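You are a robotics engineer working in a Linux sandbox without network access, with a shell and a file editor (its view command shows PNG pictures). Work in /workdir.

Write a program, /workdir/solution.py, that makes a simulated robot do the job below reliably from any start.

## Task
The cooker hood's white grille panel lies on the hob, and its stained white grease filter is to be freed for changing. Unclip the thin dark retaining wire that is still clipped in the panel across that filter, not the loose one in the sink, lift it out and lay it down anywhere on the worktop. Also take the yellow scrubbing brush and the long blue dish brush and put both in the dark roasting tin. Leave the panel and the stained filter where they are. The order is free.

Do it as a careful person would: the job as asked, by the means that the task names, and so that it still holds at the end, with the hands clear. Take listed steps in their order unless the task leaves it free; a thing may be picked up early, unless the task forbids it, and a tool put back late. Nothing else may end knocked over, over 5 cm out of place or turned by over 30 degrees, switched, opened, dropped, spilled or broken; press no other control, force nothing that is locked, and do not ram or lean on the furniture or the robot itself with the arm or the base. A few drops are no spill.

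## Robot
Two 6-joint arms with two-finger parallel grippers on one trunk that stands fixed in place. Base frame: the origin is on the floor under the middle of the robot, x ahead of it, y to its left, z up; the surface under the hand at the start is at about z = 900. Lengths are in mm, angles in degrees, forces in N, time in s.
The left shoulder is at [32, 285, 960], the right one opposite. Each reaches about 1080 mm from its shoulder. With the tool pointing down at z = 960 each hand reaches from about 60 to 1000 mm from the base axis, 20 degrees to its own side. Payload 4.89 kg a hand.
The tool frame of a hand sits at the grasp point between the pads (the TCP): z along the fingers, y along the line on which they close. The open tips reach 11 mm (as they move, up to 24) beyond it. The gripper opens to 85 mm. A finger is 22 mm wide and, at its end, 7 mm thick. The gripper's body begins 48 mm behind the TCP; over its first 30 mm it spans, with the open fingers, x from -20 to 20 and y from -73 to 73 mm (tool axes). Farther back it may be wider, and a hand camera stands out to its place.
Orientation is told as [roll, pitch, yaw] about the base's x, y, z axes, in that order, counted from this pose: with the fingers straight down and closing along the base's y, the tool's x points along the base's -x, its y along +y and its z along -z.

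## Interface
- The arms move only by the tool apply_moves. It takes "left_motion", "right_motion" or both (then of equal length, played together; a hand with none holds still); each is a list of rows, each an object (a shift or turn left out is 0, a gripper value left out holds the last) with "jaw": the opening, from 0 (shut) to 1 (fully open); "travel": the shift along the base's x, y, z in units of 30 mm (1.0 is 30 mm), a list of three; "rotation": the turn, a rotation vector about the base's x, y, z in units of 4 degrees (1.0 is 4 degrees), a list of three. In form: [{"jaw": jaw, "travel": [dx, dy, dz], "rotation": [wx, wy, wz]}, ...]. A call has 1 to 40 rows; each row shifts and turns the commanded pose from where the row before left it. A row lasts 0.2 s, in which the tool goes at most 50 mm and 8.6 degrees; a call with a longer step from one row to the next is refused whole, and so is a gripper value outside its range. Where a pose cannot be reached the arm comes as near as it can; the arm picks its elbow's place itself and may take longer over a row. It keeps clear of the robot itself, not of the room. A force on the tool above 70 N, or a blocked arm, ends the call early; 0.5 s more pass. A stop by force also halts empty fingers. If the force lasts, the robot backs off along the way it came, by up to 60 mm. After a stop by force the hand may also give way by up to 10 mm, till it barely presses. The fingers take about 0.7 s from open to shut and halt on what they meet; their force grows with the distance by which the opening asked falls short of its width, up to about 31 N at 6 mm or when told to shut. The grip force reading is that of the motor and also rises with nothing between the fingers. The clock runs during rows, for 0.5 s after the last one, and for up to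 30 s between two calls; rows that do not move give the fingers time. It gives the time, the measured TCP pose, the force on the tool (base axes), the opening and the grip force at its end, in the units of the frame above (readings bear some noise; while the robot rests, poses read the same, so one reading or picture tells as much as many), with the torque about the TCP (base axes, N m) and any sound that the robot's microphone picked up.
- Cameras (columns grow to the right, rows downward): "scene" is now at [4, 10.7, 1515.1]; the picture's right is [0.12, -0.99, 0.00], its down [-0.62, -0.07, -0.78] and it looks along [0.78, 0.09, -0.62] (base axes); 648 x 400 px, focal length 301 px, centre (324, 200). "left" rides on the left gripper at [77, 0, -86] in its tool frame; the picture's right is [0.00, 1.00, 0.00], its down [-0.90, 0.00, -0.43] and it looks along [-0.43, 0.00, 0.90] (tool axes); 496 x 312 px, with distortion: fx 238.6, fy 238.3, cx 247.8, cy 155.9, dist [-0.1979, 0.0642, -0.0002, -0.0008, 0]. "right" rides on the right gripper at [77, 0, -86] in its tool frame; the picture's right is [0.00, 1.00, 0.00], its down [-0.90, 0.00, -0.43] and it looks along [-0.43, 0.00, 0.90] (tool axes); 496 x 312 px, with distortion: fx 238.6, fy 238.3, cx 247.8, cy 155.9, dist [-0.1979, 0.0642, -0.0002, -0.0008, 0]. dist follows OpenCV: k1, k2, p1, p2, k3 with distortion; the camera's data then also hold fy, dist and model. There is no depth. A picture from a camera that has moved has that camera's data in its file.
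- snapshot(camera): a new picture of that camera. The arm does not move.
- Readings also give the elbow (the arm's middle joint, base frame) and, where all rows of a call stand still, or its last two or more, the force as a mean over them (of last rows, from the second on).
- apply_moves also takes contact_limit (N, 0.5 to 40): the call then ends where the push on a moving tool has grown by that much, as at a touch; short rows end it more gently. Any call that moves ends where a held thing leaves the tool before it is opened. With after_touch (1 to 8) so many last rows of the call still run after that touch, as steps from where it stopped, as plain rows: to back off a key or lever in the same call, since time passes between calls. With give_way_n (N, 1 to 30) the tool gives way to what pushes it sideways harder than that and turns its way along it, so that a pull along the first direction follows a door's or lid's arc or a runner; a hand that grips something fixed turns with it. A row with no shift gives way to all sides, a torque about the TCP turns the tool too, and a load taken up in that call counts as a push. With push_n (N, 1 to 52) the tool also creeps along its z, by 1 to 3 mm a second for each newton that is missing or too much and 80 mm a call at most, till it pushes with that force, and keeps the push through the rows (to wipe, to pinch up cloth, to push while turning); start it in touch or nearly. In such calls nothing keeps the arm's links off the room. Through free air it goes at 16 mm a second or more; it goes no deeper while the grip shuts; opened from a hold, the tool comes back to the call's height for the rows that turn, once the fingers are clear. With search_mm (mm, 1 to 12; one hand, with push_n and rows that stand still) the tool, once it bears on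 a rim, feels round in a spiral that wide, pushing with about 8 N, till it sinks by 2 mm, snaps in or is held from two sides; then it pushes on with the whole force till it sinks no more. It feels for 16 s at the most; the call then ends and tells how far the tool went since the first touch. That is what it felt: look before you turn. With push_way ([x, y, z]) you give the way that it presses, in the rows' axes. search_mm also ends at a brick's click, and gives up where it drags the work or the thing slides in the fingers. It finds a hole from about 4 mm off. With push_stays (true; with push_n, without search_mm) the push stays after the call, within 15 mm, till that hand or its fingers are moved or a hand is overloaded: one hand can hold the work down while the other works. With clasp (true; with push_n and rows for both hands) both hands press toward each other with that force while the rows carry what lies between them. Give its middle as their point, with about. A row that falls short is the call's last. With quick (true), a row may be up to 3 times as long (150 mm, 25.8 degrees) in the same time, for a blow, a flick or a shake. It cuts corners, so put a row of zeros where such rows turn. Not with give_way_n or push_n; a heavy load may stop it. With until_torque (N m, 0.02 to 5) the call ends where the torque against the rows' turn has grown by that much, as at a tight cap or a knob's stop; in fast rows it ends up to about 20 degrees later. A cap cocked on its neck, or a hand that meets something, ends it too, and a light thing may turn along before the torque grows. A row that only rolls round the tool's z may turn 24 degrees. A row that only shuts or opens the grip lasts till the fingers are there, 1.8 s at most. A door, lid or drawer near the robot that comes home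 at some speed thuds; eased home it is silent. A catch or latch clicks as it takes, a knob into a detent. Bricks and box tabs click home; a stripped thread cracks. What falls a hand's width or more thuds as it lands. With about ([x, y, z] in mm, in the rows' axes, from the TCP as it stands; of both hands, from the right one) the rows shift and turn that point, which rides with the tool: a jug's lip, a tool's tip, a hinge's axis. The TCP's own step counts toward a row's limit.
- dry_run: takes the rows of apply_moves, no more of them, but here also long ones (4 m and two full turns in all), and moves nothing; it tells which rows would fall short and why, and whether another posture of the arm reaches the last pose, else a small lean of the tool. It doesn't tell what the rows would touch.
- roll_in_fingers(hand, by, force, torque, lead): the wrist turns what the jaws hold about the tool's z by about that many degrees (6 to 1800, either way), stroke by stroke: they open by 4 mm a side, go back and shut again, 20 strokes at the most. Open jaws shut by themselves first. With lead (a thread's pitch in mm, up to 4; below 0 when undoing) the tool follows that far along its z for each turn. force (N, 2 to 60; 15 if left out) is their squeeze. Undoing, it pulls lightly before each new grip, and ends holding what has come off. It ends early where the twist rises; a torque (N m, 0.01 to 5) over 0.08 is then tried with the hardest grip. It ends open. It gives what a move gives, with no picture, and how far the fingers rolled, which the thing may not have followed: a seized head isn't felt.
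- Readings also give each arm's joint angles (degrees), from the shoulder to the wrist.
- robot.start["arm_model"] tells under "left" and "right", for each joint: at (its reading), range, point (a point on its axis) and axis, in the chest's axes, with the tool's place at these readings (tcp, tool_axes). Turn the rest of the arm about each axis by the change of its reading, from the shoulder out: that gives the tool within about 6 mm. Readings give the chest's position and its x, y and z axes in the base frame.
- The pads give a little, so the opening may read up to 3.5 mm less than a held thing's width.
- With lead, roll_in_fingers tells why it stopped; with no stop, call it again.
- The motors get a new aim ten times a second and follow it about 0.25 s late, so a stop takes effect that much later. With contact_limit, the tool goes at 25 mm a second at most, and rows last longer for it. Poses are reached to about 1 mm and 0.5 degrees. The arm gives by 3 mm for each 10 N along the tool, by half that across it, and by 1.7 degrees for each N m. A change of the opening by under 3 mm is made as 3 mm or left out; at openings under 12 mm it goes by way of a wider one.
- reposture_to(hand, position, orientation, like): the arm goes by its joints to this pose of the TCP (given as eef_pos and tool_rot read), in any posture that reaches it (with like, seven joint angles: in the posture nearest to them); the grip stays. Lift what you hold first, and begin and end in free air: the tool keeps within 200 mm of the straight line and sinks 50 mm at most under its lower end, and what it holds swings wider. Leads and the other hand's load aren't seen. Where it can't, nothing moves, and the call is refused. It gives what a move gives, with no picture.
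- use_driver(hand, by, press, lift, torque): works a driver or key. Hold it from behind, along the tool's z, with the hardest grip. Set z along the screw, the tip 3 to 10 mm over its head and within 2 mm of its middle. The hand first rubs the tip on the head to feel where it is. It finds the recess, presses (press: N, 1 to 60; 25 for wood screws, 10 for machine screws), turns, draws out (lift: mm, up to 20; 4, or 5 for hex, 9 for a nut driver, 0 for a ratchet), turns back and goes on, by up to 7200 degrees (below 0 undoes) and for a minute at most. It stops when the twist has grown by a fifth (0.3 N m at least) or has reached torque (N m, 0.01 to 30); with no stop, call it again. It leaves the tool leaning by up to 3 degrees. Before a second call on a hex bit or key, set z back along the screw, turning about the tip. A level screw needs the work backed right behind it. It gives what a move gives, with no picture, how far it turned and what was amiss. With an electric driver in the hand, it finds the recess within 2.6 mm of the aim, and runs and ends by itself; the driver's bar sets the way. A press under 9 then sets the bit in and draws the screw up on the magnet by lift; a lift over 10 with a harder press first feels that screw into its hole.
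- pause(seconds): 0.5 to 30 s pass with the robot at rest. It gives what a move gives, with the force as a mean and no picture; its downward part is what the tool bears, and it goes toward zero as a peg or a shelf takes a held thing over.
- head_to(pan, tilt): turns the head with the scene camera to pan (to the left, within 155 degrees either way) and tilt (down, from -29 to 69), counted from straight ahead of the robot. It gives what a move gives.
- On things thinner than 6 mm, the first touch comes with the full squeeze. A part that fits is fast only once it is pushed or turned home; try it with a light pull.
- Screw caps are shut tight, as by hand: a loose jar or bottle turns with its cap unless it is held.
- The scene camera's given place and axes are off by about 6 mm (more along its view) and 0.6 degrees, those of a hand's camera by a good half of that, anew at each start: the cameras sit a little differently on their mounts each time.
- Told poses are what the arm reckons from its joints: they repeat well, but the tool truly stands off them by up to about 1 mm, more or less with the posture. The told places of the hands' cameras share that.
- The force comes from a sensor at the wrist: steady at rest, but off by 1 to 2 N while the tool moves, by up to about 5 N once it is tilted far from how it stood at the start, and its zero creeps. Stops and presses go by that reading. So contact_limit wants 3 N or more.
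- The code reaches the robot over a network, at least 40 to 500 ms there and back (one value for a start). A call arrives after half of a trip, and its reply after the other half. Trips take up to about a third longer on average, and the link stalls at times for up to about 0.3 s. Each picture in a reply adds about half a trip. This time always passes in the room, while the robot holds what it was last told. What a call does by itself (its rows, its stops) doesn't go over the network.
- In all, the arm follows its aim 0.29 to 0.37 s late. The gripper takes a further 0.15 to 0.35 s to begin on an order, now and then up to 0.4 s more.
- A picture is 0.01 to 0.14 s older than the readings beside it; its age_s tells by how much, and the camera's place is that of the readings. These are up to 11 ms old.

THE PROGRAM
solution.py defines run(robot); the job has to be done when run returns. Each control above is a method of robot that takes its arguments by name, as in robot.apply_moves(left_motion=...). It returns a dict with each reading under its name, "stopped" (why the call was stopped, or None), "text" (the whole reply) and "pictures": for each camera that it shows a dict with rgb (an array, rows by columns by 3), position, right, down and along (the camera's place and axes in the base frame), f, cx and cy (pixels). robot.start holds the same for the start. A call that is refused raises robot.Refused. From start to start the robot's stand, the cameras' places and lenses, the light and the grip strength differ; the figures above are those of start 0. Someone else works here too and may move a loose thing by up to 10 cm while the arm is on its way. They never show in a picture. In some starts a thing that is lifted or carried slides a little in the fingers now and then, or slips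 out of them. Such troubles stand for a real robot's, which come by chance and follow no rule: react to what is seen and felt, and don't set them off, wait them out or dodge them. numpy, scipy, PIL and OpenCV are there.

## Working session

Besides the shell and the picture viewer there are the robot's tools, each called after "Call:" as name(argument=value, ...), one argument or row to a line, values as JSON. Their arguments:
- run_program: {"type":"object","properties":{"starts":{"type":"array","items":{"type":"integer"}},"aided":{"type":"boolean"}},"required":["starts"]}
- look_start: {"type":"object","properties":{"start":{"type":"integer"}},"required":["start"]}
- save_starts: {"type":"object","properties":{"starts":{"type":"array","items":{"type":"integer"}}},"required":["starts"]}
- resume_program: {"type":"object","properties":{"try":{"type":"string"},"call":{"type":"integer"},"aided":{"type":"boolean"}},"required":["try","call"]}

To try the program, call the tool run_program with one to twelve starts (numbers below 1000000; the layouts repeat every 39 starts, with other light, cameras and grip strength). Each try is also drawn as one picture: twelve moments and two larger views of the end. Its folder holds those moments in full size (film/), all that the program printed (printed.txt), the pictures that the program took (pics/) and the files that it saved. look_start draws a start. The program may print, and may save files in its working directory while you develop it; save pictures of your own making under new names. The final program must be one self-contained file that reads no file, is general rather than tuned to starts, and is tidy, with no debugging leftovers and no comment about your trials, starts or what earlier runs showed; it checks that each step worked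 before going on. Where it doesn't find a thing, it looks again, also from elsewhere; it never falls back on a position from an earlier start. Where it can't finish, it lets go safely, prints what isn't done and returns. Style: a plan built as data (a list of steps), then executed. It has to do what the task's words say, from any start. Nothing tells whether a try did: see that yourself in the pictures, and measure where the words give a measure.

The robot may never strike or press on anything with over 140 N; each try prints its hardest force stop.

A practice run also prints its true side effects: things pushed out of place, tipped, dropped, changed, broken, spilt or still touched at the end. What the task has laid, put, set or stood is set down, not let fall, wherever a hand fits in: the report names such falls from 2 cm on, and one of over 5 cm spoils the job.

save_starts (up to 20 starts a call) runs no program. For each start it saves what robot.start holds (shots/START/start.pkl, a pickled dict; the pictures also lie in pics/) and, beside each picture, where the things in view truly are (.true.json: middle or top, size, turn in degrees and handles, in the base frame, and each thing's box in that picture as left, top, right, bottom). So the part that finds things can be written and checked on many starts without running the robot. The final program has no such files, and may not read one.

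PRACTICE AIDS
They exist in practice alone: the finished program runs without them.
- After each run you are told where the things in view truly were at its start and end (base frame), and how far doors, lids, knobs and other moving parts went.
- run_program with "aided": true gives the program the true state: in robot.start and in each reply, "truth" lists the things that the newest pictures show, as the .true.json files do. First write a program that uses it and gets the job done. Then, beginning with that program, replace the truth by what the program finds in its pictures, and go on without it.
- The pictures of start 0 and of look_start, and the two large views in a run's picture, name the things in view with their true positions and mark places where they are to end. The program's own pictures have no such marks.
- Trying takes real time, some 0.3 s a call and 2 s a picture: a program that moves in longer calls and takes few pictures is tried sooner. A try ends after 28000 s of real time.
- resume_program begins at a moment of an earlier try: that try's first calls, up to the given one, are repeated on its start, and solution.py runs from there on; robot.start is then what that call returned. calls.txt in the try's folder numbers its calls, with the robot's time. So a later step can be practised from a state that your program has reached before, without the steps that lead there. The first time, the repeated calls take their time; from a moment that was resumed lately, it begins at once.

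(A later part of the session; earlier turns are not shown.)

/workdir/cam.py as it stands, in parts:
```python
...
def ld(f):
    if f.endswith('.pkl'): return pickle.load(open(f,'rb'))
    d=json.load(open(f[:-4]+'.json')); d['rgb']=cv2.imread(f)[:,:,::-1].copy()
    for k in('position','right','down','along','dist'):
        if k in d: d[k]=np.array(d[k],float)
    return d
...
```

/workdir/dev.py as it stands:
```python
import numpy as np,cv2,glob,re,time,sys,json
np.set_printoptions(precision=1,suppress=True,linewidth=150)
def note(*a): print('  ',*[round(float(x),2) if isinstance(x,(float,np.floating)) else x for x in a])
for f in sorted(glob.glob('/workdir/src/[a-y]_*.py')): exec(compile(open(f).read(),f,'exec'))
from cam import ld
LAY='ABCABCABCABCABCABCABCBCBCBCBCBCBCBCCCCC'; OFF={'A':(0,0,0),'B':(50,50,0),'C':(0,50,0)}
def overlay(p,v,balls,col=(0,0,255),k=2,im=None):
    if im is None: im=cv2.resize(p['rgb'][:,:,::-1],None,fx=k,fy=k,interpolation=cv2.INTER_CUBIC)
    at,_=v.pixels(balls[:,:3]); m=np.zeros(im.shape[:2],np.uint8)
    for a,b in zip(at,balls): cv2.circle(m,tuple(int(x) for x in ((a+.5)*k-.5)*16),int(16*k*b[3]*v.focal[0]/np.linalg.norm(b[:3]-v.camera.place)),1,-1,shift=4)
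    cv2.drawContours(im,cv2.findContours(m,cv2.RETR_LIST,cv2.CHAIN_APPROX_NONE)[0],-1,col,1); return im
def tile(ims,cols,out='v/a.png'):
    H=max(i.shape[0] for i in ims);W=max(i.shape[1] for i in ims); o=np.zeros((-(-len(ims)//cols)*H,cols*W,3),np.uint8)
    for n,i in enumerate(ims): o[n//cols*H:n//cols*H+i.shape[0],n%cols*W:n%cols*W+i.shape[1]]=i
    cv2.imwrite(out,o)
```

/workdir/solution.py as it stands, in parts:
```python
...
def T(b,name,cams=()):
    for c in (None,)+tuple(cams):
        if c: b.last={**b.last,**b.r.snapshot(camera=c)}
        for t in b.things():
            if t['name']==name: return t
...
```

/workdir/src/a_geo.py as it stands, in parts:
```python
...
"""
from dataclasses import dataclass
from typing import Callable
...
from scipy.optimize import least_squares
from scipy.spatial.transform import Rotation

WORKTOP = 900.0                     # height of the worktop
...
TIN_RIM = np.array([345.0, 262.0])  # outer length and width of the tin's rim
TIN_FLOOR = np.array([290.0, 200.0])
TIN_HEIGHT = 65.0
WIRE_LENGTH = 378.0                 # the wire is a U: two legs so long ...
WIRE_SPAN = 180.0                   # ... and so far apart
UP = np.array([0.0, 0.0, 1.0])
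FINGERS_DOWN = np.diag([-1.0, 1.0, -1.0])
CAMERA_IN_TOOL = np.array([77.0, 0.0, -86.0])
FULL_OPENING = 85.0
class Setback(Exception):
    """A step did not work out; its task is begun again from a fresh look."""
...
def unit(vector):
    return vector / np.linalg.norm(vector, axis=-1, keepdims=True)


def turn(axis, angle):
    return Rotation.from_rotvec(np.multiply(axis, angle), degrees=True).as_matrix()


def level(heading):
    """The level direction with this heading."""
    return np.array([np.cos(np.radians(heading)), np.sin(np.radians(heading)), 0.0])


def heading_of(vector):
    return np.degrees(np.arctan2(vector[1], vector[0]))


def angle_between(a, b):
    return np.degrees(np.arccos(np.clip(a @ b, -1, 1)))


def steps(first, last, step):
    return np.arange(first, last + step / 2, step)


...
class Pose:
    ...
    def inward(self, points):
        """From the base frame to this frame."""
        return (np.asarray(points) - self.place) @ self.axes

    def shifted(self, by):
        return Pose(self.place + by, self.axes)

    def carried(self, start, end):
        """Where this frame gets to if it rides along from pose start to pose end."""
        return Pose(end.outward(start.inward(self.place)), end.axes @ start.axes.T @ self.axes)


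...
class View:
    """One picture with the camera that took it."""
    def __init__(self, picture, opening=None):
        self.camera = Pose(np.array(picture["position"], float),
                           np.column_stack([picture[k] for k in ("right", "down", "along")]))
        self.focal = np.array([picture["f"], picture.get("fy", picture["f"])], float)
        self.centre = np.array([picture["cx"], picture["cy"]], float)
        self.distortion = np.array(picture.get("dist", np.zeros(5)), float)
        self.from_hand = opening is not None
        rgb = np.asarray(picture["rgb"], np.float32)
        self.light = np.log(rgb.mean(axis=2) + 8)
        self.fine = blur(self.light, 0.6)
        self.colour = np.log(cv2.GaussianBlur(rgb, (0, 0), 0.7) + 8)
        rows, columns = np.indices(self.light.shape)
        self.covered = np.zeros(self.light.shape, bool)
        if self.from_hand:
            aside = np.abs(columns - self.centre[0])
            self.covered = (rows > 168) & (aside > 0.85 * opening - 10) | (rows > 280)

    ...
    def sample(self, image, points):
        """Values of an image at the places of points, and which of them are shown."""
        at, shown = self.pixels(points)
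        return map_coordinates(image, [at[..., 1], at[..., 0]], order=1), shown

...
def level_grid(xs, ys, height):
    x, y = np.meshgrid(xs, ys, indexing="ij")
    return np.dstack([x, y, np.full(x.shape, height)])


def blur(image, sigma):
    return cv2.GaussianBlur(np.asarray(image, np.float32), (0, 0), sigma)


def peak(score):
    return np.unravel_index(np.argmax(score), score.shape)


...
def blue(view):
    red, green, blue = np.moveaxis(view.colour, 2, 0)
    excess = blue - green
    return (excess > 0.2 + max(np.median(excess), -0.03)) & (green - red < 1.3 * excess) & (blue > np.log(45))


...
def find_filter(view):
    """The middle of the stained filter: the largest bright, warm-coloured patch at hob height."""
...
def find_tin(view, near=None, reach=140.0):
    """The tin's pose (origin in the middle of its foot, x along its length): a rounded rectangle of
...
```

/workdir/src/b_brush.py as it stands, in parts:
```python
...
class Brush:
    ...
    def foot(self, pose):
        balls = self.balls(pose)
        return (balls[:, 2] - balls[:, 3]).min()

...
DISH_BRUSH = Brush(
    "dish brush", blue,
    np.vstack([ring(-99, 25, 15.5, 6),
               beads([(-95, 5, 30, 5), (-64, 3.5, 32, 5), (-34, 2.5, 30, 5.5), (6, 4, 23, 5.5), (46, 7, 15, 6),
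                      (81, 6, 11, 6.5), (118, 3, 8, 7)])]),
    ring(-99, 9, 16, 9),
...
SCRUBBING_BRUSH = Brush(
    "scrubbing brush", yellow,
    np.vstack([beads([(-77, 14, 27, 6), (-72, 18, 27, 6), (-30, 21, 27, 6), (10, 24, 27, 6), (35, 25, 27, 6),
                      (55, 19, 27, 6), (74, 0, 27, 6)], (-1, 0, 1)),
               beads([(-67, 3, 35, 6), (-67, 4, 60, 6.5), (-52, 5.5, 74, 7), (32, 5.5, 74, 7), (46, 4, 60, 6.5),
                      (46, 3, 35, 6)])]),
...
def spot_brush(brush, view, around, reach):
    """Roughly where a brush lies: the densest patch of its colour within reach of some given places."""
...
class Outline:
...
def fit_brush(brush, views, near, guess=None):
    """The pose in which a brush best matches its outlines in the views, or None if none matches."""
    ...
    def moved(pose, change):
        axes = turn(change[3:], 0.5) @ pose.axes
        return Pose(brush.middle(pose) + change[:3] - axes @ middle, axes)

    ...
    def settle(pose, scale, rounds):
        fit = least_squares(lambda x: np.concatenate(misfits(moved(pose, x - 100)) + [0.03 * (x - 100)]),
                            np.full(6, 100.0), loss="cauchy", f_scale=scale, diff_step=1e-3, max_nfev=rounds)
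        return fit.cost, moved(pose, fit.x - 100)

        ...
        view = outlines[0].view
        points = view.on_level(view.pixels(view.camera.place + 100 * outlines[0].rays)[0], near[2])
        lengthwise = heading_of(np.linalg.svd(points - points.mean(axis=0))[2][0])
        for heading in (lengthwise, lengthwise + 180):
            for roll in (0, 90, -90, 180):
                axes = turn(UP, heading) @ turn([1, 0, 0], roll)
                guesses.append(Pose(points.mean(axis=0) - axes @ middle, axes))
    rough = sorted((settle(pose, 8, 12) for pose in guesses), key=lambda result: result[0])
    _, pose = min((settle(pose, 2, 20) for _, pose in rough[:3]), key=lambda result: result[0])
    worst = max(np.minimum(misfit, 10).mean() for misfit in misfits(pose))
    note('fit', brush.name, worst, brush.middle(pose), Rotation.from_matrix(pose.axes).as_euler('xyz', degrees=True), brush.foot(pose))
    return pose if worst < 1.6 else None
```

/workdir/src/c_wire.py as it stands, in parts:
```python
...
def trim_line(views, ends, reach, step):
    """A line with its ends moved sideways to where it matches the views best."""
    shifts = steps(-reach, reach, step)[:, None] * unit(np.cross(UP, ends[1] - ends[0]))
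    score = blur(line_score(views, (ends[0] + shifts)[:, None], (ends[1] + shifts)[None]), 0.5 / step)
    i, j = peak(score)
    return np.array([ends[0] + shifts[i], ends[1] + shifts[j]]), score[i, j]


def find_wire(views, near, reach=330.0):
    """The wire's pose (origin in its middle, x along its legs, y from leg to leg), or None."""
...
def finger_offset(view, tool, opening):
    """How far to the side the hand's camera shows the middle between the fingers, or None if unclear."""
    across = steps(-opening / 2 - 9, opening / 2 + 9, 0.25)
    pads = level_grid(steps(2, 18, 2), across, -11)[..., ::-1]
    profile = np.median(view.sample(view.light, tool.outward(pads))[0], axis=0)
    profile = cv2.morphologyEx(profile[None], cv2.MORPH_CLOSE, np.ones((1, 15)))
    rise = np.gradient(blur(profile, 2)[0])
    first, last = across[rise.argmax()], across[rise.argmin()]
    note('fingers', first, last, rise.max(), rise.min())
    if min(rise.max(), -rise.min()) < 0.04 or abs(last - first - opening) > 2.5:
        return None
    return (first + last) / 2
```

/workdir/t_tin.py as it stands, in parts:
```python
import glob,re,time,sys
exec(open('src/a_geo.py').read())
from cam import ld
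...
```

View /workdir/v/a.png

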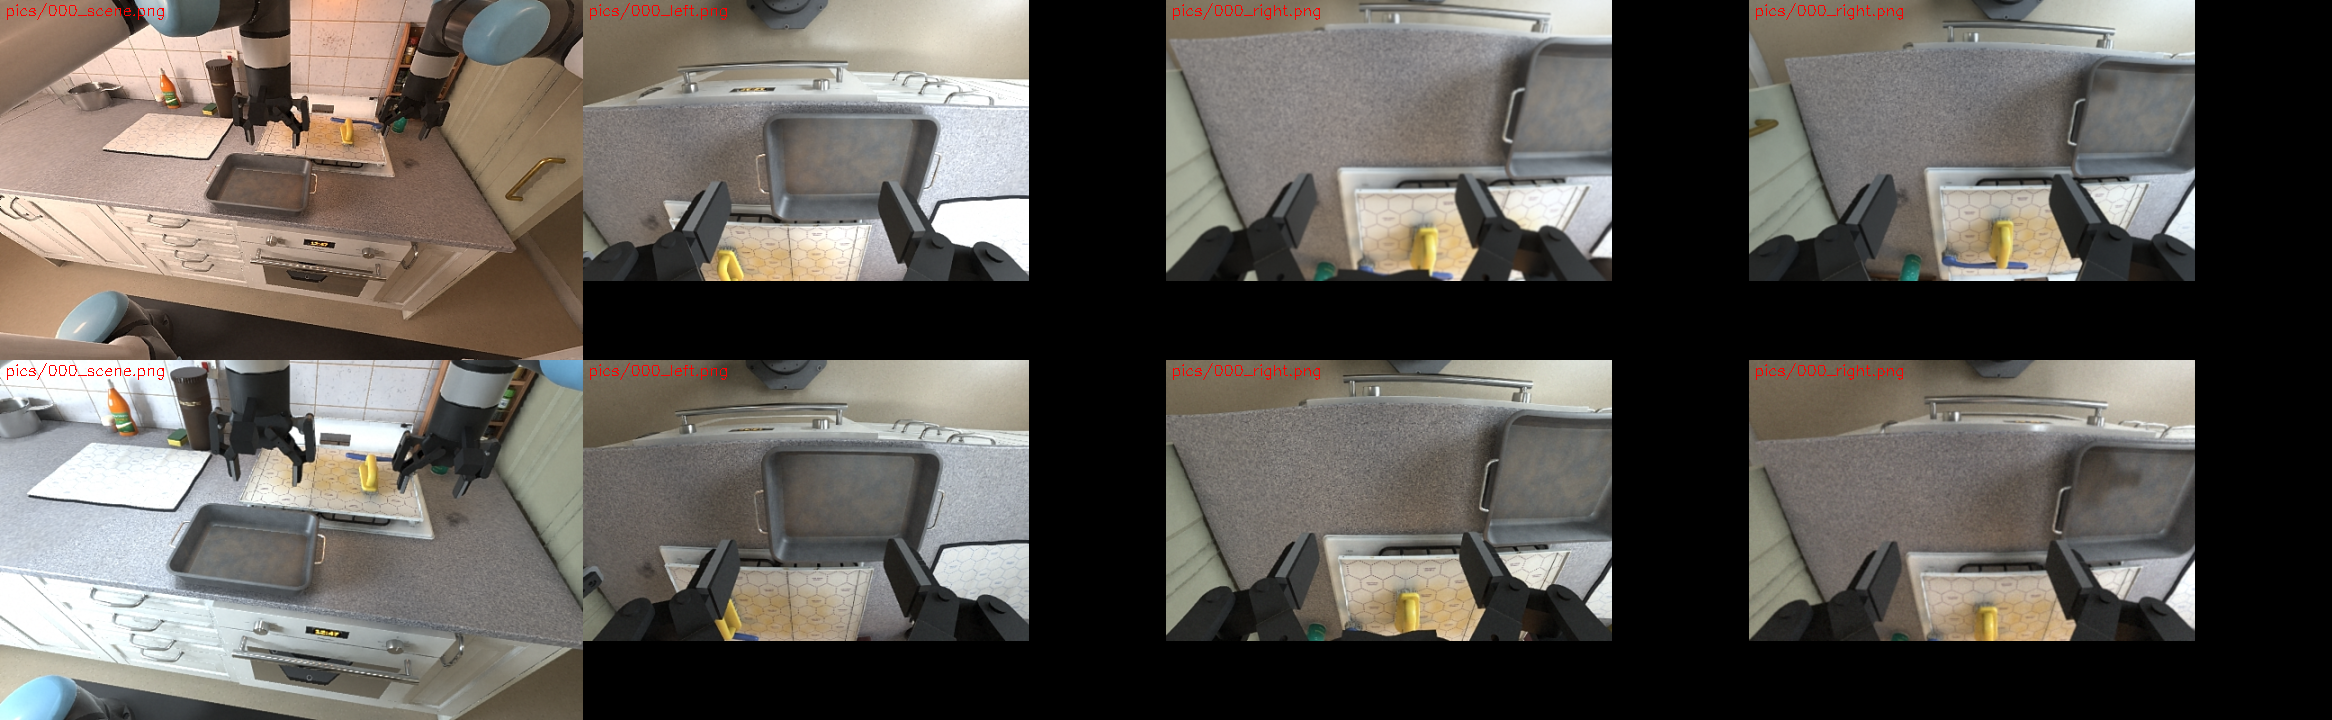

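```bash
cd /workdir; python3 - <<'E'
s=open('src/a_geo.py').read()
s=s.replace('''        self.colour = np.log(cv2.GaussianBlur(rgb, (0, 0), 0.7) + 8)
''','''        self.colour = np.log(blur(rgb, 0.7) + 8)
        coolness = np.percentile(np.diff(self.colour), 80, axis=(0, 1)) - 0.03
        self.colour += np.array([coolness[0], 0, -coolness[1]], np.float32)
''').replace("        self.from_hand = opening is not None\n","").replace("if self.from_hand:","if opening is not None:")
s=s.replace('''    excess = blue - green
    return (excess > 0.2 + max(np.median(excess), -0.03)) & (green - red < 1.3 * excess) & (blue > np.log(45))''','''    return (blue - green > 0.17) & (green - red < 1.1 * (blue - green)) & (blue > np.log(50))''')
s+='''

def bare_worktop(view, tin):
    """A grid on the worktop, and for each of its points how far it lies inside the plain surface round the tin."""
    cell = 4.0
    grid = level_grid(steps(250, 1000, cell), steps(-600, 1050, cell), WORKTOP)
    light, shown = view.sample(view.light, grid)
    tint, _ = view.sample(view.colour @ np.array([-1, 2, -1], np.float32), grid)
    change = np.hypot(*np.gradient(blur(light, 2))) + np.hypot(*np.gradient(blur(tint, 2.5)))
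    plain = (shown & (change < 0.03)).astype(np.uint8)
    plain = cv2.morphologyEx(plain, cv2.MORPH_CLOSE, np.ones((2, 2)))
    plain = cv2.morphologyEx(plain, cv2.MORPH_OPEN, cv2.getStructuringElement(cv2.MORPH_ELLIPSE, (19, 19)))
    count, parts = cv2.connectedComponents(plain)
    beyond = np.abs(tin.inward(grid)[..., :2]) - TIN_RIM / 2
    beside = (beyond[..., 0] > 50) & (beyond[..., 0] < 130) & (beyond[..., 1] < -50)
    votes = np.bincount(parts[beside], minlength=count)
    bare = (votes > 0.12 * beside.sum())[parts] & (parts > 0)
    return grid, cell * cv2.distanceTransform(np.pad(bare.astype(np.uint8), 1), cv2.DIST_L2, 5)[1:-1, 1:-1]
'''
open('src/a_geo.py','w').write(s)
s=open('src/c_wire.py').read()
i=s.index("    first, last = across[rise.argmax()]")
s=s[:i]+'''    fitting = np.abs(across[None] - across[:, None] - opening) < 2 + 0.04 * opening
    score = np.minimum(rise[:, None], -rise[None]) + 0.2 * (rise[:, None] - rise[None])
    first, last = peak(score * fitting)
    note('fingers', across[first], across[last], score[first, last])
    return (across[first] + across[last]) / 2 if score[first, last] > 0.06 else None
'''
open('src/c_wire.py','w').write(s)
s=open('src/b_brush.py').read()
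s=s.replace("        return fit.cost, moved(pose, fit.x - 100)","        pose = moved(pose, fit.x - 100)\n        strayed = np.linalg.norm(brush.middle(pose) - near) > 170\n        return np.inf if strayed else fit.cost * (1.15 - 0.15 * pose.axes[2, 2]), pose")
s=s.replace("    _, pose = min((settle","    cost, pose = min((settle").replace("return pose if worst < 1.6 else None","return pose if cost < np.inf and worst < 1.6 else None")
open('src/b_brush.py','w').write(s)
E
cat > src/d_arm.py <<'E'


# ---------------------------------------------------------------- the arms

def tool_axes(twist, lean=0.0, towards=0.0):
    """Fingers down, turned about the vertical by twist, their tips then leant towards a heading."""
    return turn(level(towards - 90), lean) @ turn(UP, twist) @ FINGERS_DOWN


def lean_and_twist(axes):
    """A tool's orientation as a level rotation vector and the twist that comes before it."""
    hinge = np.cross(-UP, axes[:, 2])
    lean = hinge / max(np.linalg.norm(hinge), 1e-9) * angle_between(-UP, axes[:, 2])
    return lean, heading_of(turn(lean, -1) @ -axes[:, 0])


def between(start, end, share):
    """A pose on the way from start to end, on which the wrist never turns through its back."""
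    (lean0, twist0), (lean1, twist1) = lean_and_twist(start.axes), lean_and_twist(end.axes)
    axes = turn(lean0 + share * (lean1 - lean0), 1) @ tool_axes(twist0 + share * (twist1 - twist0))
    return Pose(start.place + share * (end.place - start.place), axes)


def gripper_balls(opening):
    """The gripper and its camera as balls (x, y, z, radius) in the tool's frame."""
    half = opening / 2
    side = [(x, half + 4, z, 4) for x in (-7, 0, 7) for z in (20, 12, 4, -4)]
    side += [(0, half + 10, -16, 11), (0, half + 17, -32, 16), (0, 0.4 * half + 36, -58, 21)]
    middle = [(0, 0, -70, 24), (0, 0, -100, 42), (45, 0, -108, 22), (80, 0, -104, 30)]
    return np.vstack([side, np.array(side) * [1, -1, 1, 1], middle])


def placed(balls, pose):
    return np.column_stack([pose.outward(balls[:, :3]), balls[:, 3]])


def gap(balls, others):
    """The least distance between two sets of balls."""
    return (cdist(balls[:, :3], others[:, :3]) - balls[:, 3:] - others[:, 3]).min()


class Arm:
    """One arm with its gripper and camera."""

    RESTS = {"left": (290.0, 470.0, 1320.0), "right": (330.0, -340.0, 1320.0)}

    def __init__(self, robot, side):
        self.robot, self.side = robot, side
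        self.base = np.add(robot.start["chest position"], robot.start["arm_model"][side]["point"][0])
        self.camera_offsets = []
        self.holding = False
        self.read(robot.start)

    def read(self, reply):
        axes = Rotation.from_euler("xyz", reply[self.side + "_tool_rot"], degrees=True).as_matrix()
        self.pose = Pose(np.array(reply[self.side + "_eef_pos"], float), axes @ FINGERS_DOWN)
        self.opening = reply[self.side + "_opening"]
        self.squeeze = reply[self.side + "_finger_force"]

    def outward(self, place):
        """The heading from the arm's base to a place."""
        return heading_of(place - self.base)

    def slack(self, pose):
        """How much farther the arm could stretch at this pose; below 0 it is out of reach."""
        wrist = pose.place - 242 * pose.axes[:, 2] - self.base
        out = np.sqrt(max(wrist[0] ** 2 + wrist[1] ** 2 - 134 ** 2, 1))
        plane = heading_of(wrist) + np.sign(self.base[1]) * np.degrees(np.arctan2(134, out))
        twist = lean_and_twist(pose.axes)[1]
        if abs(twist - plane) > 160 or abs(twist) > 135:
            return -np.inf
        link = 100 * unit(np.cross(pose.axes[:, 2], level(plane + 90)))
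        return 817 - np.hypot(out - link @ level(plane), wrist[2] - link[2])

    def within_reach(self, pose):
        """The pose, leant outward as far as it takes to reach it."""
        for lean in steps(0, 30, 2):
            leant = Pose(pose.place, turn(level(self.outward(pose.place) - 90), lean) @ pose.axes)
            if self.slack(leant) > 10:
                return leant
        return pose

    def rows(self, start, end, step):
        spin = np.degrees(Rotation.from_matrix(end.axes @ start.axes.T).magnitude())
        spin = max(spin, abs(lean_and_twist(end.axes)[1] - lean_and_twist(start.axes)[1]))
        count = int(max(np.linalg.norm(end.place - start.place) / step, spin / min(7.0, step / 4))) + 1
        poses = [between(start, end, k / count) for k in range(count + 1)]
        return [{"travel": ((b.place - a.place) / 30).tolist(),
                 "rotation": (Rotation.from_matrix(b.axes @ a.axes.T).as_rotvec(degrees=True) / 4).tolist()}
                for a, b in zip(poses, poses[1:])]

    def send(self, rows, **options):
        """Plays rows; tells whether a touch ended them."""
        for first in range(0, len(rows), 40):
            reply = self.robot.apply_moves(**{self.side + "_motion": rows[first:first + 40]}, **options)
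            self.read(reply)
            trace(self, reply, options)
            if self.holding and (self.opening < 1.0 or "left the tool" in (reply["stopped"] or "")):
                raise Setback("it slipped out of the fingers")
            if reply["stopped"]:
                if "as much as was asked" in reply["stopped"]:
                    return True
                raise Setback(reply["stopped"])
        return False

    def move(self, *poses, step=40.0, opening=None, feel=None):
        """Goes through the poses, step mm a row (one figure, or one for each pose). With feel (N) it stops
        at a touch, and tells whether it did."""
        legs = zip((self.pose,) + poses, poses, np.broadcast_to(step, len(poses)))
        rows = [row for leg in legs for row in self.rows(*leg)]
        if opening is not None:
            rows[0]["jaw"] = opening / FULL_OPENING
        touched = self.send(rows, **({"contact_limit": feel} if feel else {}))
        if not touched and np.linalg.norm(self.pose.place - poses[-1].place) > 10:
            raise Setback(f"the {self.side} arm could not get there")
        return touched

    def travel(self, pose, opening=None):
        """Goes to a pose with the empty hand, over the top of all that stands on the hob."""
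        top = WORKTOP + 190
        way = []
        for share in steps(0, 1, 0.2):
            via = between(self.pose, pose, share)
            way.append(self.within_reach(via.shifted(max(top - via.place[2], 0) * UP)))
        way = [via for via in way if min(np.linalg.norm(via.place - end.place) for end in (self.pose, pose)) > 5]
        self.move(*way, pose, opening=opening)

    def rest(self):
        pose = Pose(np.array(self.RESTS[self.side]), FINGERS_DOWN)
        if np.linalg.norm(self.pose.place - pose.place) > 10:
            self.travel(pose, FULL_OPENING if self.pose.place[2] > WORKTOP + 150 else None)

    def set_opening(self, opening):
        self.send([{"jaw": min(opening / FULL_OPENING, 1.0)}])

    def grip(self):
        self.set_opening(0)
        self.holding = self.opening > 1.0

    def let_go(self):
        """Opens a little and draws back along the fingers."""
        self.holding = False
        self.set_opening(self.opening + 16)
        self.move(self.within_reach(self.pose.shifted(-70 * self.pose.axes[:, 2])), step=18)

    def make_safe(self):
        """Sets down whatever the hand may still hold, and gets it clear."""
        if self.holding and self.opening > 1.0:
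            self.holding = False
            drop = self.pose.place[2] - WORKTOP - 20
            self.move(self.pose.shifted(-drop * UP), step=4, feel=5)
        self.holding = False
        if self.pose.place[2] < WORKTOP + 170:
            self.let_go()

    def viewpoint(self, target, distance, turned=0.0, tilt=12.0):
        """A pose from which the camera sees target, at least so far tilted from straight down."""
        sight = unit(np.array([-0.2, 0.0, 1.0]))
        for lean in steps(tilt - 12, 60, 3):
            axes = tool_axes(turned, lean, turned)
            pose = Pose(target - axes @ (distance * sight + CAMERA_IN_TOOL), axes)
            if self.slack(pose) > 25:
                return pose
        raise Setback(f"the {self.side} hand cannot get a look at it")

    def picture(self):
        view = View(self.robot.snapshot(camera=self.side)["pictures"][self.side], self.opening)
        offset = finger_offset(view, self.pose, self.opening)
        if offset is not None:
            self.camera_offsets.append(offset)
        return view, self.pose

    def trued(self, pictures):
        """The views, with the camera's place corrected by where it sees the fingers."""
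        offset = np.median(self.camera_offsets) if self.camera_offsets else 0.0
        for view, tool in pictures:
            view.camera = view.camera.shifted(-offset * tool.axes[:, 1])
        return [view for view, _ in pictures]

    def look(self):
        return self.trued([self.picture()])[0]

    def look_from(self, poses):
        pictures = []
        for pose in poses:
            self.travel(pose, FULL_OPENING)
            pictures.append(self.picture())
        return self.trued(pictures)
E
cat > src/e_plan.py <<'E'


# ---------------------------------------------------------------- choosing grips, places and ways

def cheapest(options, penalty):
    """The choice with the least cost plus penalty, of options given as (cost, choice)."""
    best = (np.inf, None)
    for cost, choice in sorted(options, key=lambda option: option[0]):
        if cost >= best[0]:
            break
        total = cost + penalty(choice)
        if total < best[0]:
            best = (total, choice)
    return best[1]


def tightness(room, wanted):
    return np.inf if room < -3 else 4 * max(wanted - room, 0)


def tin_balls(tin):
    """The tin's walls as balls."""
    corners = np.array([[1, 1], [1, -1], [-1, -1], [-1, 1], [1, 1]])
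    round_it = np.vstack([np.linspace(a, b, 30) for a, b in zip(corners, corners[1:])])
    balls = [(*(point * (TIN_FLOOR + share * (TIN_RIM - TIN_FLOOR)) / 2), share * TIN_HEIGHT - 6, 7)
             for point in round_it for share in (0.35, 0.6, 0.8)] 
    balls += [(*(point * (TIN_RIM - 14) / 2), TIN_HEIGHT - 7, 7) for point in round_it]
    return placed(np.array(balls), tin)


def sweep(tool, opening):
    """The balls of the gripper on its last 60 mm along the fingers to a pose."""
    balls = gripper_balls(opening)
    return np.vstack([placed(balls, tool.shifted(-back * tool.axes[:, 2])) for back in (0, 20, 40, 60)])


def approach_opening(grip):
    return grip.width + 20


def tool_on(brush, pose, grip, axes):
    """The tool's pose for a grip: as deep as the surface under the brush allows."""
    tool = Pose(pose.outward(grip.at), axes)
    balls = placed(gripper_balls(approach_opening(grip)), tool)
    short = brush.foot(pose) + 3 - (balls[:, 2] - balls[:, 3]).min()
    return tool.shifted(-max(short / -axes[2, 2], 0) * axes[:, 2])


def choose_place(arm, brush, pose, tool, tin, others):
    """The tool's pose for setting down in the tin a brush that it holds, the brush now being at pose."""
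    flat = turn(UP, heading_of(pose.axes[:, 0]))
    roll = np.degrees(np.arctan2(*(flat.T @ pose.axes)[2:0:-1, 1]))
    resting = turn([1, 0, 0], roll if abs(roll) > 40 else 0)
    away = np.sign(tin.axes[0, 1])
    options = []
    for heading in heading_of(tin.axes[:, 0]) + np.array([0, 180]):
        for skew in (0, -12, 12):
            for tilt in (0, 7, 14):
                axes = turn(level(arm.outward(tin.place) - 90), tilt) @ turn(UP, heading + skew) @ resting
                spin = angle_between(pose.axes[:, 0], axes[:, 0])
                lying = Pose(tin.place, axes)
                middle = axes @ (brush.body[:, :3].min(axis=0) + brush.body[:, :3].max(axis=0)) / 2
                lying = lying.shifted([-middle[0], -middle[1], WORKTOP + 4 - brush.foot(lying)])
                for along in (0, -20, 20, -45, 45):
                    for across in steps(-65, 65, 10):
                        cost = 0.3 * abs(across - brush.lane) + 0.15 * abs(along) + 0.05 * spin + abs(skew) + 2 * tilt
                        options.append((cost, lying.shifted(tin.axes @ [along, away * across, 0])))
    walls = tin_balls(tin)

    def penalty(lying):
        end = tool.carried(pose, lying)
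        if arm.slack(end) < 12 or arm.slack(arm.within_reach(end.shifted(90 * UP))) < 10:
            return np.inf
        balls, hand = brush.balls(lying), sweep(end, 45)
        if (np.abs(tin.inward(balls[:, :3])[:, :2]) > TIN_RIM / 2).any():
            return np.inf
        return (tightness(gap(balls, walls), 18) + tightness(gap(hand, np.vstack([walls, others])), 8)
                + min(tightness(gap(balls, others), 12), 150))

    lying = cheapest(options, penalty)
    return lying and tool.carried(pose, lying)


def choose_grip(arm, brush, pose, tin, others):
    """A grip on a brush and the tool's axes for it, from which the brush can be set down in the tin."""
    obstacles = np.vstack([tin_balls(tin), others])
    lengthwise = pose.axes[:, 0]
    options = []
    for grip in brush.grips:
        for lean in steps(0, 45, 3):
            for towards in arm.outward(pose.place) + (steps(-150, 180, 30) if lean else np.zeros(1)):
                fingers = tool_axes(0, lean, towards)[:, 2]
                closing = unit(np.cross(fingers, lengthwise))
                skew = min(angle_between(closing, side * pose.axes @ grip.across) for side in (1, -1))
                for side in (1, -1) if skew <= grip.skew else ():
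                    axes = np.column_stack([np.cross(side * closing, fingers), side * closing, fingers])
                    twist = abs(lean_and_twist(axes)[1])
                    options.append((grip.cost + lean + 8 * skew / grip.skew + 0.03 * twist, (grip, axes)))
    placeable = {}

    def penalty(choice):
        grip, axes = choice
        tool = tool_on(brush, pose, grip, axes)
        shallow = tool.inward(pose.outward(grip.at))[2]
        if shallow > 21 or arm.slack(tool) < 12:
            return np.inf
        hand = sweep(tool, approach_opening(grip))
        cost = (tightness(gap(hand, obstacles), 8) + tightness(gap(hand, brush.balls(pose)), 4)
                + 2 * max(shallow - 10, 0) + max(12 - arm.slack(tool.shifted(-80 * axes[:, 2])), 0))
        key = (grip.across, *np.round(lean_and_twist(axes)[0] / 12), round(lean_and_twist(axes)[1] / 30))
        if cost < np.inf and key not in placeable:
            placeable[key] = choose_place(arm, brush, pose, tool, tin, others) is not None
        return cost if cost < np.inf and placeable[key] else np.inf

    return cheapest(options, penalty)


def carrying_way(arm, brush, pose, start, end, others):
    """Tool poses that carry a brush from pose (the tool at start) to above end, no higher than is needed."""
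    count = int(np.linalg.norm(end.place - start.place) / 35) + 4
    way = []
    for share in np.linspace(0, 1, count):
        tool = Pose(between(start, end, share).place, between(start, end, np.clip(1.6 * share - 0.4, 0, 1)).axes)
        raised = tool
        for _ in range(3):
            load = brush.balls(pose.carried(start, raised))
            lacking = WORKTOP + TIN_HEIGHT + 24 - (load[:, 2] - load[:, 3]).min()
            load = np.vstack([load, placed(gripper_balls(30), raised)])
            over = cdist(load[:, :2], others[:, :2]) < load[:, 3:] + others[:, 3] + 30
            below = (others[:, 2] + others[:, 3] + 22 - (load[:, 2:3] - load[:, 3:]))[over]
            height = max(raised.place[2] + below.max(initial=lacking), tool.place[2] + 25)
            raised = arm.within_reach(Pose(np.r_[tool.place[:2], height], tool.axes))
        way.append(raised)
    return way


def wire_outline(wire):
    """Points along both legs of the wire."""
    return wire.outward(level_grid(np.linspace(-0.5, 0.5, 9) * WIRE_LENGTH, [-WIRE_SPAN / 2, WIRE_SPAN / 2], 0))


def room_at(worktop, points):
    """How far points lie inside the bare worktop."""
    grid, room = worktop
    at = (points - grid[0, 0])[..., :2] / (grid[1, 1] - grid[0, 0])[:2]
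    return map_coordinates(room, [at[..., 0], at[..., 1]], order=1)


def choose_pinch(arm, wire, obstacles):
    """The tool's pose with its fingertips round a leg of the wire."""
    options = []
    for leg in (1, -1):
        for along in steps(-130, 130, 5):
            for flip in (0, 180):
                twist = (heading_of(wire.axes[:, 0]) + flip + 180) % 360 - 180
                place = wire.outward([along, leg * WIRE_SPAN / 2, 0]) + 22.5 * UP
                options.append((abs(along) + 0.1 * abs(twist), Pose(place, tool_axes(twist))))

    def penalty(tool):
        if arm.slack(tool.shifted(15 * UP)) < 8:
            return np.inf
        return 3 * max(8 - arm.slack(tool.shifted(190 * UP)), 0) + tightness(gap(sweep(tool, 16), obstacles), 8)

    return cheapest(options, penalty)


def choose_spot(arm, held, worktop):
    """The tool's pose when the wire, which lies at held in the tool's frame, lies flat on bare worktop."""
    grid, room = worktop
    places = grid[::3, ::3][room[::3, ::3] > WIRE_SPAN / 2 + 12]
    options = []
    for twist in (-90, 0, 90):
        tool = Pose(np.zeros(3), tool_axes(twist))
        wire = Pose(tool.outward(held.place) * [1, 1, 0], tool.axes @ held.axes)
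        margins = room_at(worktop, places[:, None, None] + wire_outline(wire) - wire.place).min(axis=(1, 2))
        options += [(np.linalg.norm(place - arm.pose.place) / 30 + abs(twist) / 30 - min(margin, 60),
                     tool.shifted(place - wire.place + 24 * UP)) for place, margin in zip(places, margins) if margin > 12]
    side = unit(held.place * [0, 1, 0])
    return cheapest(options, lambda tool: 0 if arm.slack(tool.shifted(WIRE_SPAN * tool.axes @ side + 260 * UP)) > 10
                    else np.inf)
E
cat > src/f_job.py <<'E'


# ---------------------------------------------------------------- the job

class Job:
    """The robot, what it has seen of the kitchen, and the steps that the plan is made of."""

    def __init__(self, robot):
        self.robot = robot
        self.left, self.right = Arm(robot, "left"), Arm(robot, "right")
        self.head_error = np.zeros(3)
        self.filter = self.tin = None
        self.brushes = {}       # where each brush was last seen
        self.views = []         # the hand's views of the brush that is being fetched
        self.grip = self.tool = None
        self.wire = self.worktop = self.spot = None
        self.wire_places = []   # where the wire may have got to, the likeliest first

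    def head_view(self):
        view = View(self.robot.snapshot(camera="scene")["pictures"]["scene"])
        view.camera = view.camera.shifted(-self.head_error)
        return view

    def overview(self):
        """A head view with both arms out of the way; brings the tin's place up to date."""
        self.left.rest()
        self.right.rest()
        view = self.head_view()
        self.tin = self.tin and find_tin(view, self.tin.place) or find_tin(view) or self.tin
        return view

    def obstacles(self, but=None):
        """The balls of all brushes but one."""
        nowhere = np.zeros((1, 4))
        return np.vstack([nowhere] + [brush.balls(pose) for brush, pose in self.brushes.items() if brush is not but])

    # ---- getting one's bearings

    def has_bearings(self):
        return self.filter is not None and self.tin is not None

    def find_filter_and_tin(self):
        for pan, tilt in ((-15, 45), (35, 42), (12, 42))[::-1]:
            self.robot.head_to(pan=pan, tilt=tilt)
            self.filter = find_filter(self.overview())
            if self.has_bearings():
                return
        raise Setback("the filter and the tin are not both in sight")

    def true_head_camera(self):
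        """Measures the tin from close by, which tells by how much the head's camera is off."""
        before = self.tin
        view, = self.right.look_from([self.right.viewpoint(before.place + TIN_HEIGHT * UP, 380)])
        close = find_tin(view, before.place, 39)
        self.overview()
        if close and np.linalg.norm(self.tin.place - before.place) < 8:
            self.head_error += self.tin.place - close.place
            self.tin = close
        note('head error', self.head_error)

    # ---- the brushes

    def search_brush(self, brush):
        """Yields rough places of a brush: from the head, then from the hand over each part of the work."""
        around = [self.filter, self.tin.place]
        yield spot_brush(brush, self.overview(), around, 480)
        for place in (self.filter, self.tin.place, (self.filter + self.tin.place) / 2 - [100, 300, 0]):
            view, = self.right.look_from([self.right.viewpoint(place, 400)])
            yield spot_brush(brush, view, [place], 450)

    def locate_brush(self, brush):
        self.brushes.pop(brush, None)
        for near in self.search_brush(brush):
            for turns in ((-25, 25), (0, 40)) if near is not None else ():
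                self.views = self.right.look_from([self.right.viewpoint(near, 280, turned, 18) for turned in turns])
                pose = fit_brush(brush, self.views, near)
                if pose:
                    self.brushes[brush] = pose
                    return
                closer = spot_brush(brush, self.views[-1], [near], 250)
                near = near if closer is None else closer
        raise Setback(f"the {brush.name} is not to be seen")

    def is_in_tin(self, brush):
        self.locate_brush(brush)
        pose = self.brushes[brush]
        inside = np.abs(self.tin.inward(pose.outward(brush.body[:, :3]))[:, :2]) < TIN_RIM / 2 - 8
        return bool(inside.all()) and brush.foot(pose) < WORKTOP + 30

    def follow_brush(self, brush):
        """Takes one more view and brings the brush's pose up to date; tells the tool's pose for the grip."""
        self.views.append(self.right.look())
        pose = fit_brush(brush, self.views, brush.middle(self.brushes[brush]), self.brushes[brush])
        if not pose:
            raise Setback(f"the {brush.name} is no longer where it was")
        self.brushes[brush] = pose
        return tool_on(brush, pose, *self.grip)

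    def reach_for_brush(self, brush):
        for other in (DISH_BRUSH, SCRUBBING_BRUSH):
            pose = other is not brush and fit_brush(other, self.views, brush.middle(self.brushes[brush]))
            if pose:
                self.brushes[other] = pose
        self.grip = choose_grip(self.right, brush, self.brushes[brush], self.tin, self.obstacles(brush))
        if not self.grip:
            raise Setback(f"there is no way to take hold of the {brush.name}")
        tool = tool_on(brush, self.brushes[brush], *self.grip)
        note('grip', self.grip[0], tool.place, *lean_and_twist(tool.axes))
        self.right.travel(self.right.within_reach(tool.shifted(-80 * tool.axes[:, 2])), approach_opening(self.grip[0]))
        tool = self.follow_brush(brush)
        self.right.move(tool.shifted(-60 * tool.axes[:, 2]), step=15)
        if self.right.move(tool.shifted(-12 * tool.axes[:, 2]), tool, step=(5, 3), feel=3.5):
            if np.linalg.norm(self.right.pose.place - tool.place) > 12:
                raise Setback(f"the fingers met something above the {brush.name}")
            self.right.move(self.right.pose.shifted(2.5 * UP), step=3)

    def grip_brush(self, brush):
        if np.linalg.norm(self.follow_brush(brush).place - self.right.pose.place) > 15:
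            raise Setback(f"the {brush.name} is not between the fingers")
        self.right.grip()
        if not -9 < self.right.opening - self.grip[0].width < 9:
            self.right.let_go()
            raise Setback(f"the fingers did not close on the {brush.name}")
        self.tool = self.right.pose

    def carry_brush(self, brush):
        arm, pose, others = self.right, self.brushes[brush], self.obstacles(brush)
        self.tin = find_tin(self.head_view(), self.tin.place) or self.tin
        self.spot = choose_place(arm, brush, pose, self.tool, self.tin, others)
        if not self.spot:
            raise Setback("there is no place for it in the tin")
        way = carrying_way(arm, brush, pose, self.tool, self.spot, others)
        note('place', self.spot.place, *lean_and_twist(self.spot.axes), [round(p.place[2]) for p in way])
        arm.move(*way, step=[12] + [24] * (len(way) - 1))

    def set_brush_down(self, brush):
        arm, end = self.right, self.spot
        if not arm.move(end.shifted(22 * UP), end.shifted(-18 * UP), step=(5, 3), feel=5.0):
            raise Setback("it met no bottom")
        if arm.pose.place[2] > end.place[2] + 35:
            raise Setback("it came down on something")
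        arm.let_go()
        self.brushes.pop(brush)

    # ---- the wire

    def locate_wire(self):
        self.worktop = bare_worktop(self.overview(), self.tin)
        for near in self.wire_places + [self.filter + [0, 110, 0], self.filter - [0, 110, 0]]:
            first = self.left.viewpoint(near, 250)
            poses = [first.shifted(shift) for shift in ([-15, 0, 0], [-60, 80, -10], [-100, -60, -25])]
            self.wire = find_wire(self.left.look_from([self.left.within_reach(pose) for pose in poses]), near)
            if self.wire:
                self.wire_places = [self.wire.place]
                return
        raise Setback("the wire is not to be seen")

    def wire_is_on_worktop(self):
        self.locate_wire()
        outline = wire_outline(self.wire)
        note('wire room', room_at(self.worktop, outline).min(), outline[..., 2].min(), outline[..., 2].max())
        return outline[..., 2].mean() < WORKTOP + 15 and (room_at(self.worktop, outline) > 0).mean() > 0.8

    def straddle_wire(self):
        """Brings the open fingertips down on either side of a leg of the wire."""
        arm = self.left
        tool = choose_pinch(arm, self.wire, np.vstack([self.obstacles(), tin_balls(self.tin)]))
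        if not tool:
            raise Setback("the wire is out of reach")
        arm.travel(arm.within_reach(tool.shifted(70 * UP)), 15)
        arm.move(tool.shifted(16 * UP), step=12)
        along = self.wire.axes[:, 0] * np.sign(self.wire.axes[:, 0] @ tool.axes[:, 0])
        for _ in range(4):
            arm.camera_offsets = arm.camera_offsets[-1:]
            leg = tool.place - 22.5 * UP + np.array([[0], [80]]) * along
            leg, clear = trim_line([arm.look()], leg, 9, 0.25)
            if clear < 0.45:
                raise Setback("the wire is not under the fingers")
            along = unit(leg[1] - leg[0])
            tool = Pose(leg[0] + 22.5 * UP, tool_axes(heading_of(-along)))
            miss = tool.inward(arm.pose.place)[1]
            note('miss', miss, clear, tool.place, heading_of(-along))
            if abs(miss) < 0.7:
                break
            arm.move(tool.shifted(12 * UP), step=4)
        if not arm.move(tool.shifted(-14 * UP), step=2, feel=3.5):
            note('no touch')
            arm.move(tool, step=4)
        else:
            arm.move(arm.pose.shifted(0.4 * UP))
        note('side', tool.inward(arm.pose.place))

    def pinch_wire(self):
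        arm = self.left
        for _ in range(3):
            arm.grip()
            if arm.holding and arm.squeeze > 14:
                break
            arm.holding = False
            arm.set_opening(15)
        if not arm.holding or arm.opening > 4:
            arm.let_go()
            raise Setback("the fingers did not close on the wire")
        self.tool = arm.pose

    def unclip_wire(self):
        arm = self.left
        held = Pose(self.tool.inward(self.wire.place), self.tool.axes.T @ self.wire.axes)
        self.spot = choose_spot(arm, held, self.worktop)
        if not self.spot:
            raise Setback("there is no bare worktop for the wire")
        note('spot', self.spot.place, lean_and_twist(self.spot.axes)[1], held.place)
        if arm.move(self.tool.shifted(14 * UP), step=1.5, feel=25):
            raise Setback("the wire does not come loose")
        top = self.tool.shifted(190 * UP)
        while arm.slack(top) < 6:
            top = top.shifted(-5 * level(arm.outward(top.place)))
        arm.move(between(self.tool, top, 0.5), top, step=12)

    def lay_wire(self):
        """Carries the hanging wire over, stands its free leg on the worktop and tips it down flat."""
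        arm, end = self.left, self.spot
        side = end.axes[:, 1] * np.sign(self.tool.inward(self.wire.place)[1])
        arc = [end.shifted(WIRE_SPAN * ((1 - np.cos(a)) * side + np.sin(a) * UP))
               for a in np.radians([84, 70, 56, 42, 28, 14, 4])]
        height = max(arm.pose.place[2] + 25, WORKTOP + 285)
        drawn_back = arm.pose.shifted(-75 * level(arm.outward(arm.pose.place)) + (height - arm.pose.place[2]) * UP)
        over = arc[0].shifted((height - arc[0].place[2]) * UP)
        lying = self.wire.carried(self.tool, end).place
        self.wire_places = [lying, (lying + self.wire.place) / 2, self.wire.place]
        arm.move(drawn_back, over, arc[0].shifted(10 * UP), step=(15, 20, 14))
        arm.move(*arc, step=12)
        if not arm.move(end.shifted(-8 * UP), step=2, feel=3.5):
            raise Setback("the wire met no worktop")
        arm.let_go()


# ---------------------------------------------------------------- the plan

@dataclass(frozen=True)
class Task:
    goal: str
    is_done: Callable
    steps: tuple
    things: tuple = ()


BRUSH_STEPS = (Job.reach_for_brush, Job.grip_brush, Job.carry_brush, Job.set_brush_down)

PLAN = [
    Task("find the filter and the tin", Job.has_bearings, (Job.find_filter_and_tin, Job.true_head_camera)),
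    Task("put the dish brush in the tin", Job.is_in_tin, BRUSH_STEPS, (DISH_BRUSH,)),
    Task("put the scrubbing brush in the tin", Job.is_in_tin, BRUSH_STEPS, (SCRUBBING_BRUSH,)),
    Task("unclip the wire and lay it on the worktop", Job.wire_is_on_worktop,
         (Job.straddle_wire, Job.pinch_wire, Job.unclip_wire, Job.lay_wire)),
]
ATTEMPTS = 6


def carry_out(job, task):
    """Works at a task till a fresh look shows it done; tells whether that came about."""
    for attempt in range(ATTEMPTS + 1):
        try:
            if task.is_done(job, *task.things):
                return True
            for step in task.steps if attempt < ATTEMPTS else ():
                note('STEP', step.__name__)
                step(job, *task.things)
        except (Setback, job.robot.Refused) as setback:
            print(f"{task.goal}: {setback}")
            for arm in (job.left, job.right):
                with suppress(Setback, job.robot.Refused):
                    arm.make_safe()
    return False


def run(robot):
    job = Job(robot)
    undone = []
    for task in PLAN:
        if not carry_out(job, task):
            undone.append(task.goal)
    job.left.rest()
    job.right.rest()
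    print("Not done: " + "; ".join(undone) if undone else "Done.")
E
python3 - <<'E'
s=open('/workdir/src/a_geo.py').read()
s=s.replace("from dataclasses import dataclass","from contextlib import suppress\nfrom dataclasses import dataclass").replace("from scipy.spatial.transform","from scipy.spatial.distance import cdist\nfrom scipy.spatial.transform")
open('/workdir/src/a_geo.py','w').write(s)
E
cat > src/z_debug.py <<'E'


np.set_printoptions(precision=1, suppress=True, linewidth=200)
LOG = []
def note(*a):
    LOG.append('   ' + ' '.join(str(round(float(x), 2)) if isinstance(x, (float, np.floating)) else str(x) for x in a))
def trace(arm, r, options):
    h = arm.side
    extra = [l for l in r['text'].split('\n') if l.startswith('heard')]
    lean, twist = lean_and_twist(arm.pose.axes)
    LOG.append(f"{h[0]} t{r['time_s']} {arm.pose.place} l{lean[:2]} tw{twist:.0f} F{np.array(r[h+'_ft_force'])} o{arm.opening} {arm.squeeze} {options or ''} {(r['stopped'] or '')[:70]} {extra or ''}")
_run = run
def run(robot):
    import builtins, traceback, time
    said = []
    globals()['print'] = lambda *a: (said.append(' '.join(map(str, a))), note('PRINT', *a))
    snap = robot.snapshot
    class Proxy:
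        def __getattr__(self, k): return getattr(robot, k)
        def snapshot(self, camera):
            r = snap(camera=camera); Proxy.n += 1
            note('PIC', Proxy.n, camera); return r
    Proxy.n = 0
    t = time.process_time()
    try: _run(Proxy())
    except Exception: said.append(traceback.format_exc()); note(said[-1])
    open('log.txt', 'w').write('\n'.join(LOG) + '\n')
    builtins.print('\n'.join(said), 'cpu', round(time.process_time() - t))
E
cat > mk.sh <<'E'
#!/bin/bash
cd /workdir; cat src/[a-z]_*.py > solution.py; python3 -c "import ast;ast.parse(open('solution.py').read())"; wc -l solution.py
E
chmod +x mk.sh; ./mk.sh
cat > t_pl.py <<'E'
exec(open('dev.py').read())
import pickle
class Rb: start=pickle.load(open('shots/0/start.pkl','rb'))
R,L=Arm(Rb,'right'),Arm(Rb,'left')
for lay in 'ABC':
    o=np.array(OFF[lay],float)
    D=Pose(np.array([917,-217,968.])+o,Rotation.from_euler('xyz',[4,-9,88],degrees=True).as_matrix()); S=Pose(np.array([837,-170,949.])+o,np.eye(3)); tin=Pose(np.array([505,150,900.])+o,turn(UP,90))
    oth=SCRUBBING_BRUSH.balls(S)
    for br,P in((DISH_BRUSH,D),(SCRUBBING_BRUSH,S)):
        t=time.time(); g=choose_grip(R,br,P,tin,oth); tool=tool_on(br,P,*g); e=choose_place(R,br,P,tool,tin,oth); way=carrying_way(R,br,P,tool,e,oth)
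        print(lay,br.name,g[0].at,tool.place-o,*lean_and_twist(tool.axes),'->',e.place-o,*lean_and_twist(e.axes),round(time.time()-t,1)); print([(round(p.place[2]),round(R.slack(p))) for p in way])
        oth=br.balls(P.carried(tool,e))
    W=Pose(np.array([861,97,951.])+o,np.eye(3)); tool=choose_pinch(L,W,oth); print(tool.place,lean_and_twist(tool.axes))
    s={'A':3,'B':27,'C':30}[lay]; wt=bare_worktop(View(ld(f'shots/{s}/pics/000_scene.png')),tin); L.pose=tool
    t=time.time(); sp=choose_spot(L,Pose(tool.inward(W.place),tool.axes.T@W.axes),wt); print(sp.place-o,lean_and_twist(sp.axes),W.carried(tool,sp).place-o,time.time()-t)
E
python3 t_pl.py
```

```text
1168 solution.py
A dish brush (-18, 0, 27) [ 918.1 -239.   991.8] [ 6.2 -6.5  0. ] 87.36181195564107 -> [560.  130.2 931. ] [ -2.6 -10.3   0. ] 89.76887141679089 0.3
[(1055, 14), (1077, 21), (1079, 34), (1079, 48), (1090, 55), (1093, 65), (1092, 77), (1090, 87), (1089, 96), (1040, 126), (1023, 138), (1022, 143), (1020, 147), (1019, 148), (1017, 149), (1016, 148), (1016, 146), (1016, 143)]
A scrubbing brush (-8, 0, 74) [ 829. -170. 1023.] [ 0. -0.  0.] 0.0 -> [460.  143.5 978. ] [ 0. -0.  0.] 89.99999999999999 0.1
[(1063, 39), (1063, 53), (1063, 66), (1063, 78), (1063, 90), (1063, 100), (1063, 110), (1063, 118), (1063, 125), (1063, 132), (1063, 137), (1063, 141), (1063, 144), (1063, 146), (1063, 146), (1063, 146), (1063, 144)]
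[811.  187.  973.5] (array([ 0., -0.,  0.]), np.float64(0.0))
[580. 686. 924.] (array([ 0., -0.,  0.]), np.float64(-89.99999999999999)) [490.  636.  901.5] 0.004344940185546875
B dish brush (-18, 0, 27) [ 918.1 -239.   991.8] [  4.8 -17.3   0. ] 86.15393698423145 -> [560.  130.2 931. ] [ -3.3 -21.1   0. ] 89.3939444364311 0.3
[(1055, 14), (1080, 18), (1081, 22), (1081, 34), (1090, 41), (1093, 51), (1092, 60), (1090, 69), (1089, 76), (1040, 102), (1023, 112), (1022, 116), (1020, 118), (1019, 119), (1017, 118), (1016, 116), (1016, 113), (1016, 109)]
B scrubbing brush (-8, 0, 74) [ 829. -170. 1023.] [ 3.1 -8.5  0. ] -0.2285824987023716 -> [460.  143.5 978. ] [ 8.5  3.1 -0. ] 89.77141750129762 0.2
[(1063, 22), (1063, 36), (1063, 48), (1063, 60), (1063, 70), (1064, 76), (1065, 82), (1065, 86), (1066, 90), (1066, 94), (1066, 97), (1066, 99), (1065, 101), (1064, 102), (1063, 103), (1063, 104), (1063, 104)]
[826.  237.  973.5] (array([ 0., -0.,  0.]), np.float64(0.0))
[ 602. -265.  924.] (array([ 0., -0.,  0.]), np.float64(-89.99999999999999)) [ 512.  -350.   901.5] 0.003825664520263672
C dish brush (-18, 0, 27) [ 918.1 -239.   991.8] [ 2.5 -8.6  0. ] 86.87260458497792 -> [560.  130.2 931. ] [ -6.1 -12.5   0. ] 89.33091793700197 0.3
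[(1055, 19), (1078, 14), (1079, 26), (1079, 37), (1090, 43), (1093, 51), (1092, 60), (1090, 68), (1089, 74), (1040, 101), (1023, 111), (1022, 114), (1020, 115), (1019, 114), (1017, 113), (1016, 109), (1016, 106), (1016, 101)]
C scrubbing brush (-8, 0, 74) [ 829. -170. 1023.] [-0.5 -3.   0. ] 0.012007959765666803 -> [460.  143.5 978. ] [ 3.  -0.5  0. ] 90.01200795976565 0.1
[(1063, 36), (1063, 48), (1063, 60), (1063, 70), (1063, 80), (1063, 89), (1064, 96), (1064, 103), (1064, 108), (1064, 113), (1064, 117), (1064, 120), (1064, 122), (1063, 124), (1063, 124), (1063, 123), (1063, 120)]
[826.  237.  973.5] (array([ 0., -0.,  0.]), np.float64(0.0))
[ 592. -279.  924.] (array([ 0., -0.,  0.]), np.float64(-89.99999999999999)) [ 502.  -314.   901.5] 0.0038192272186279297
```

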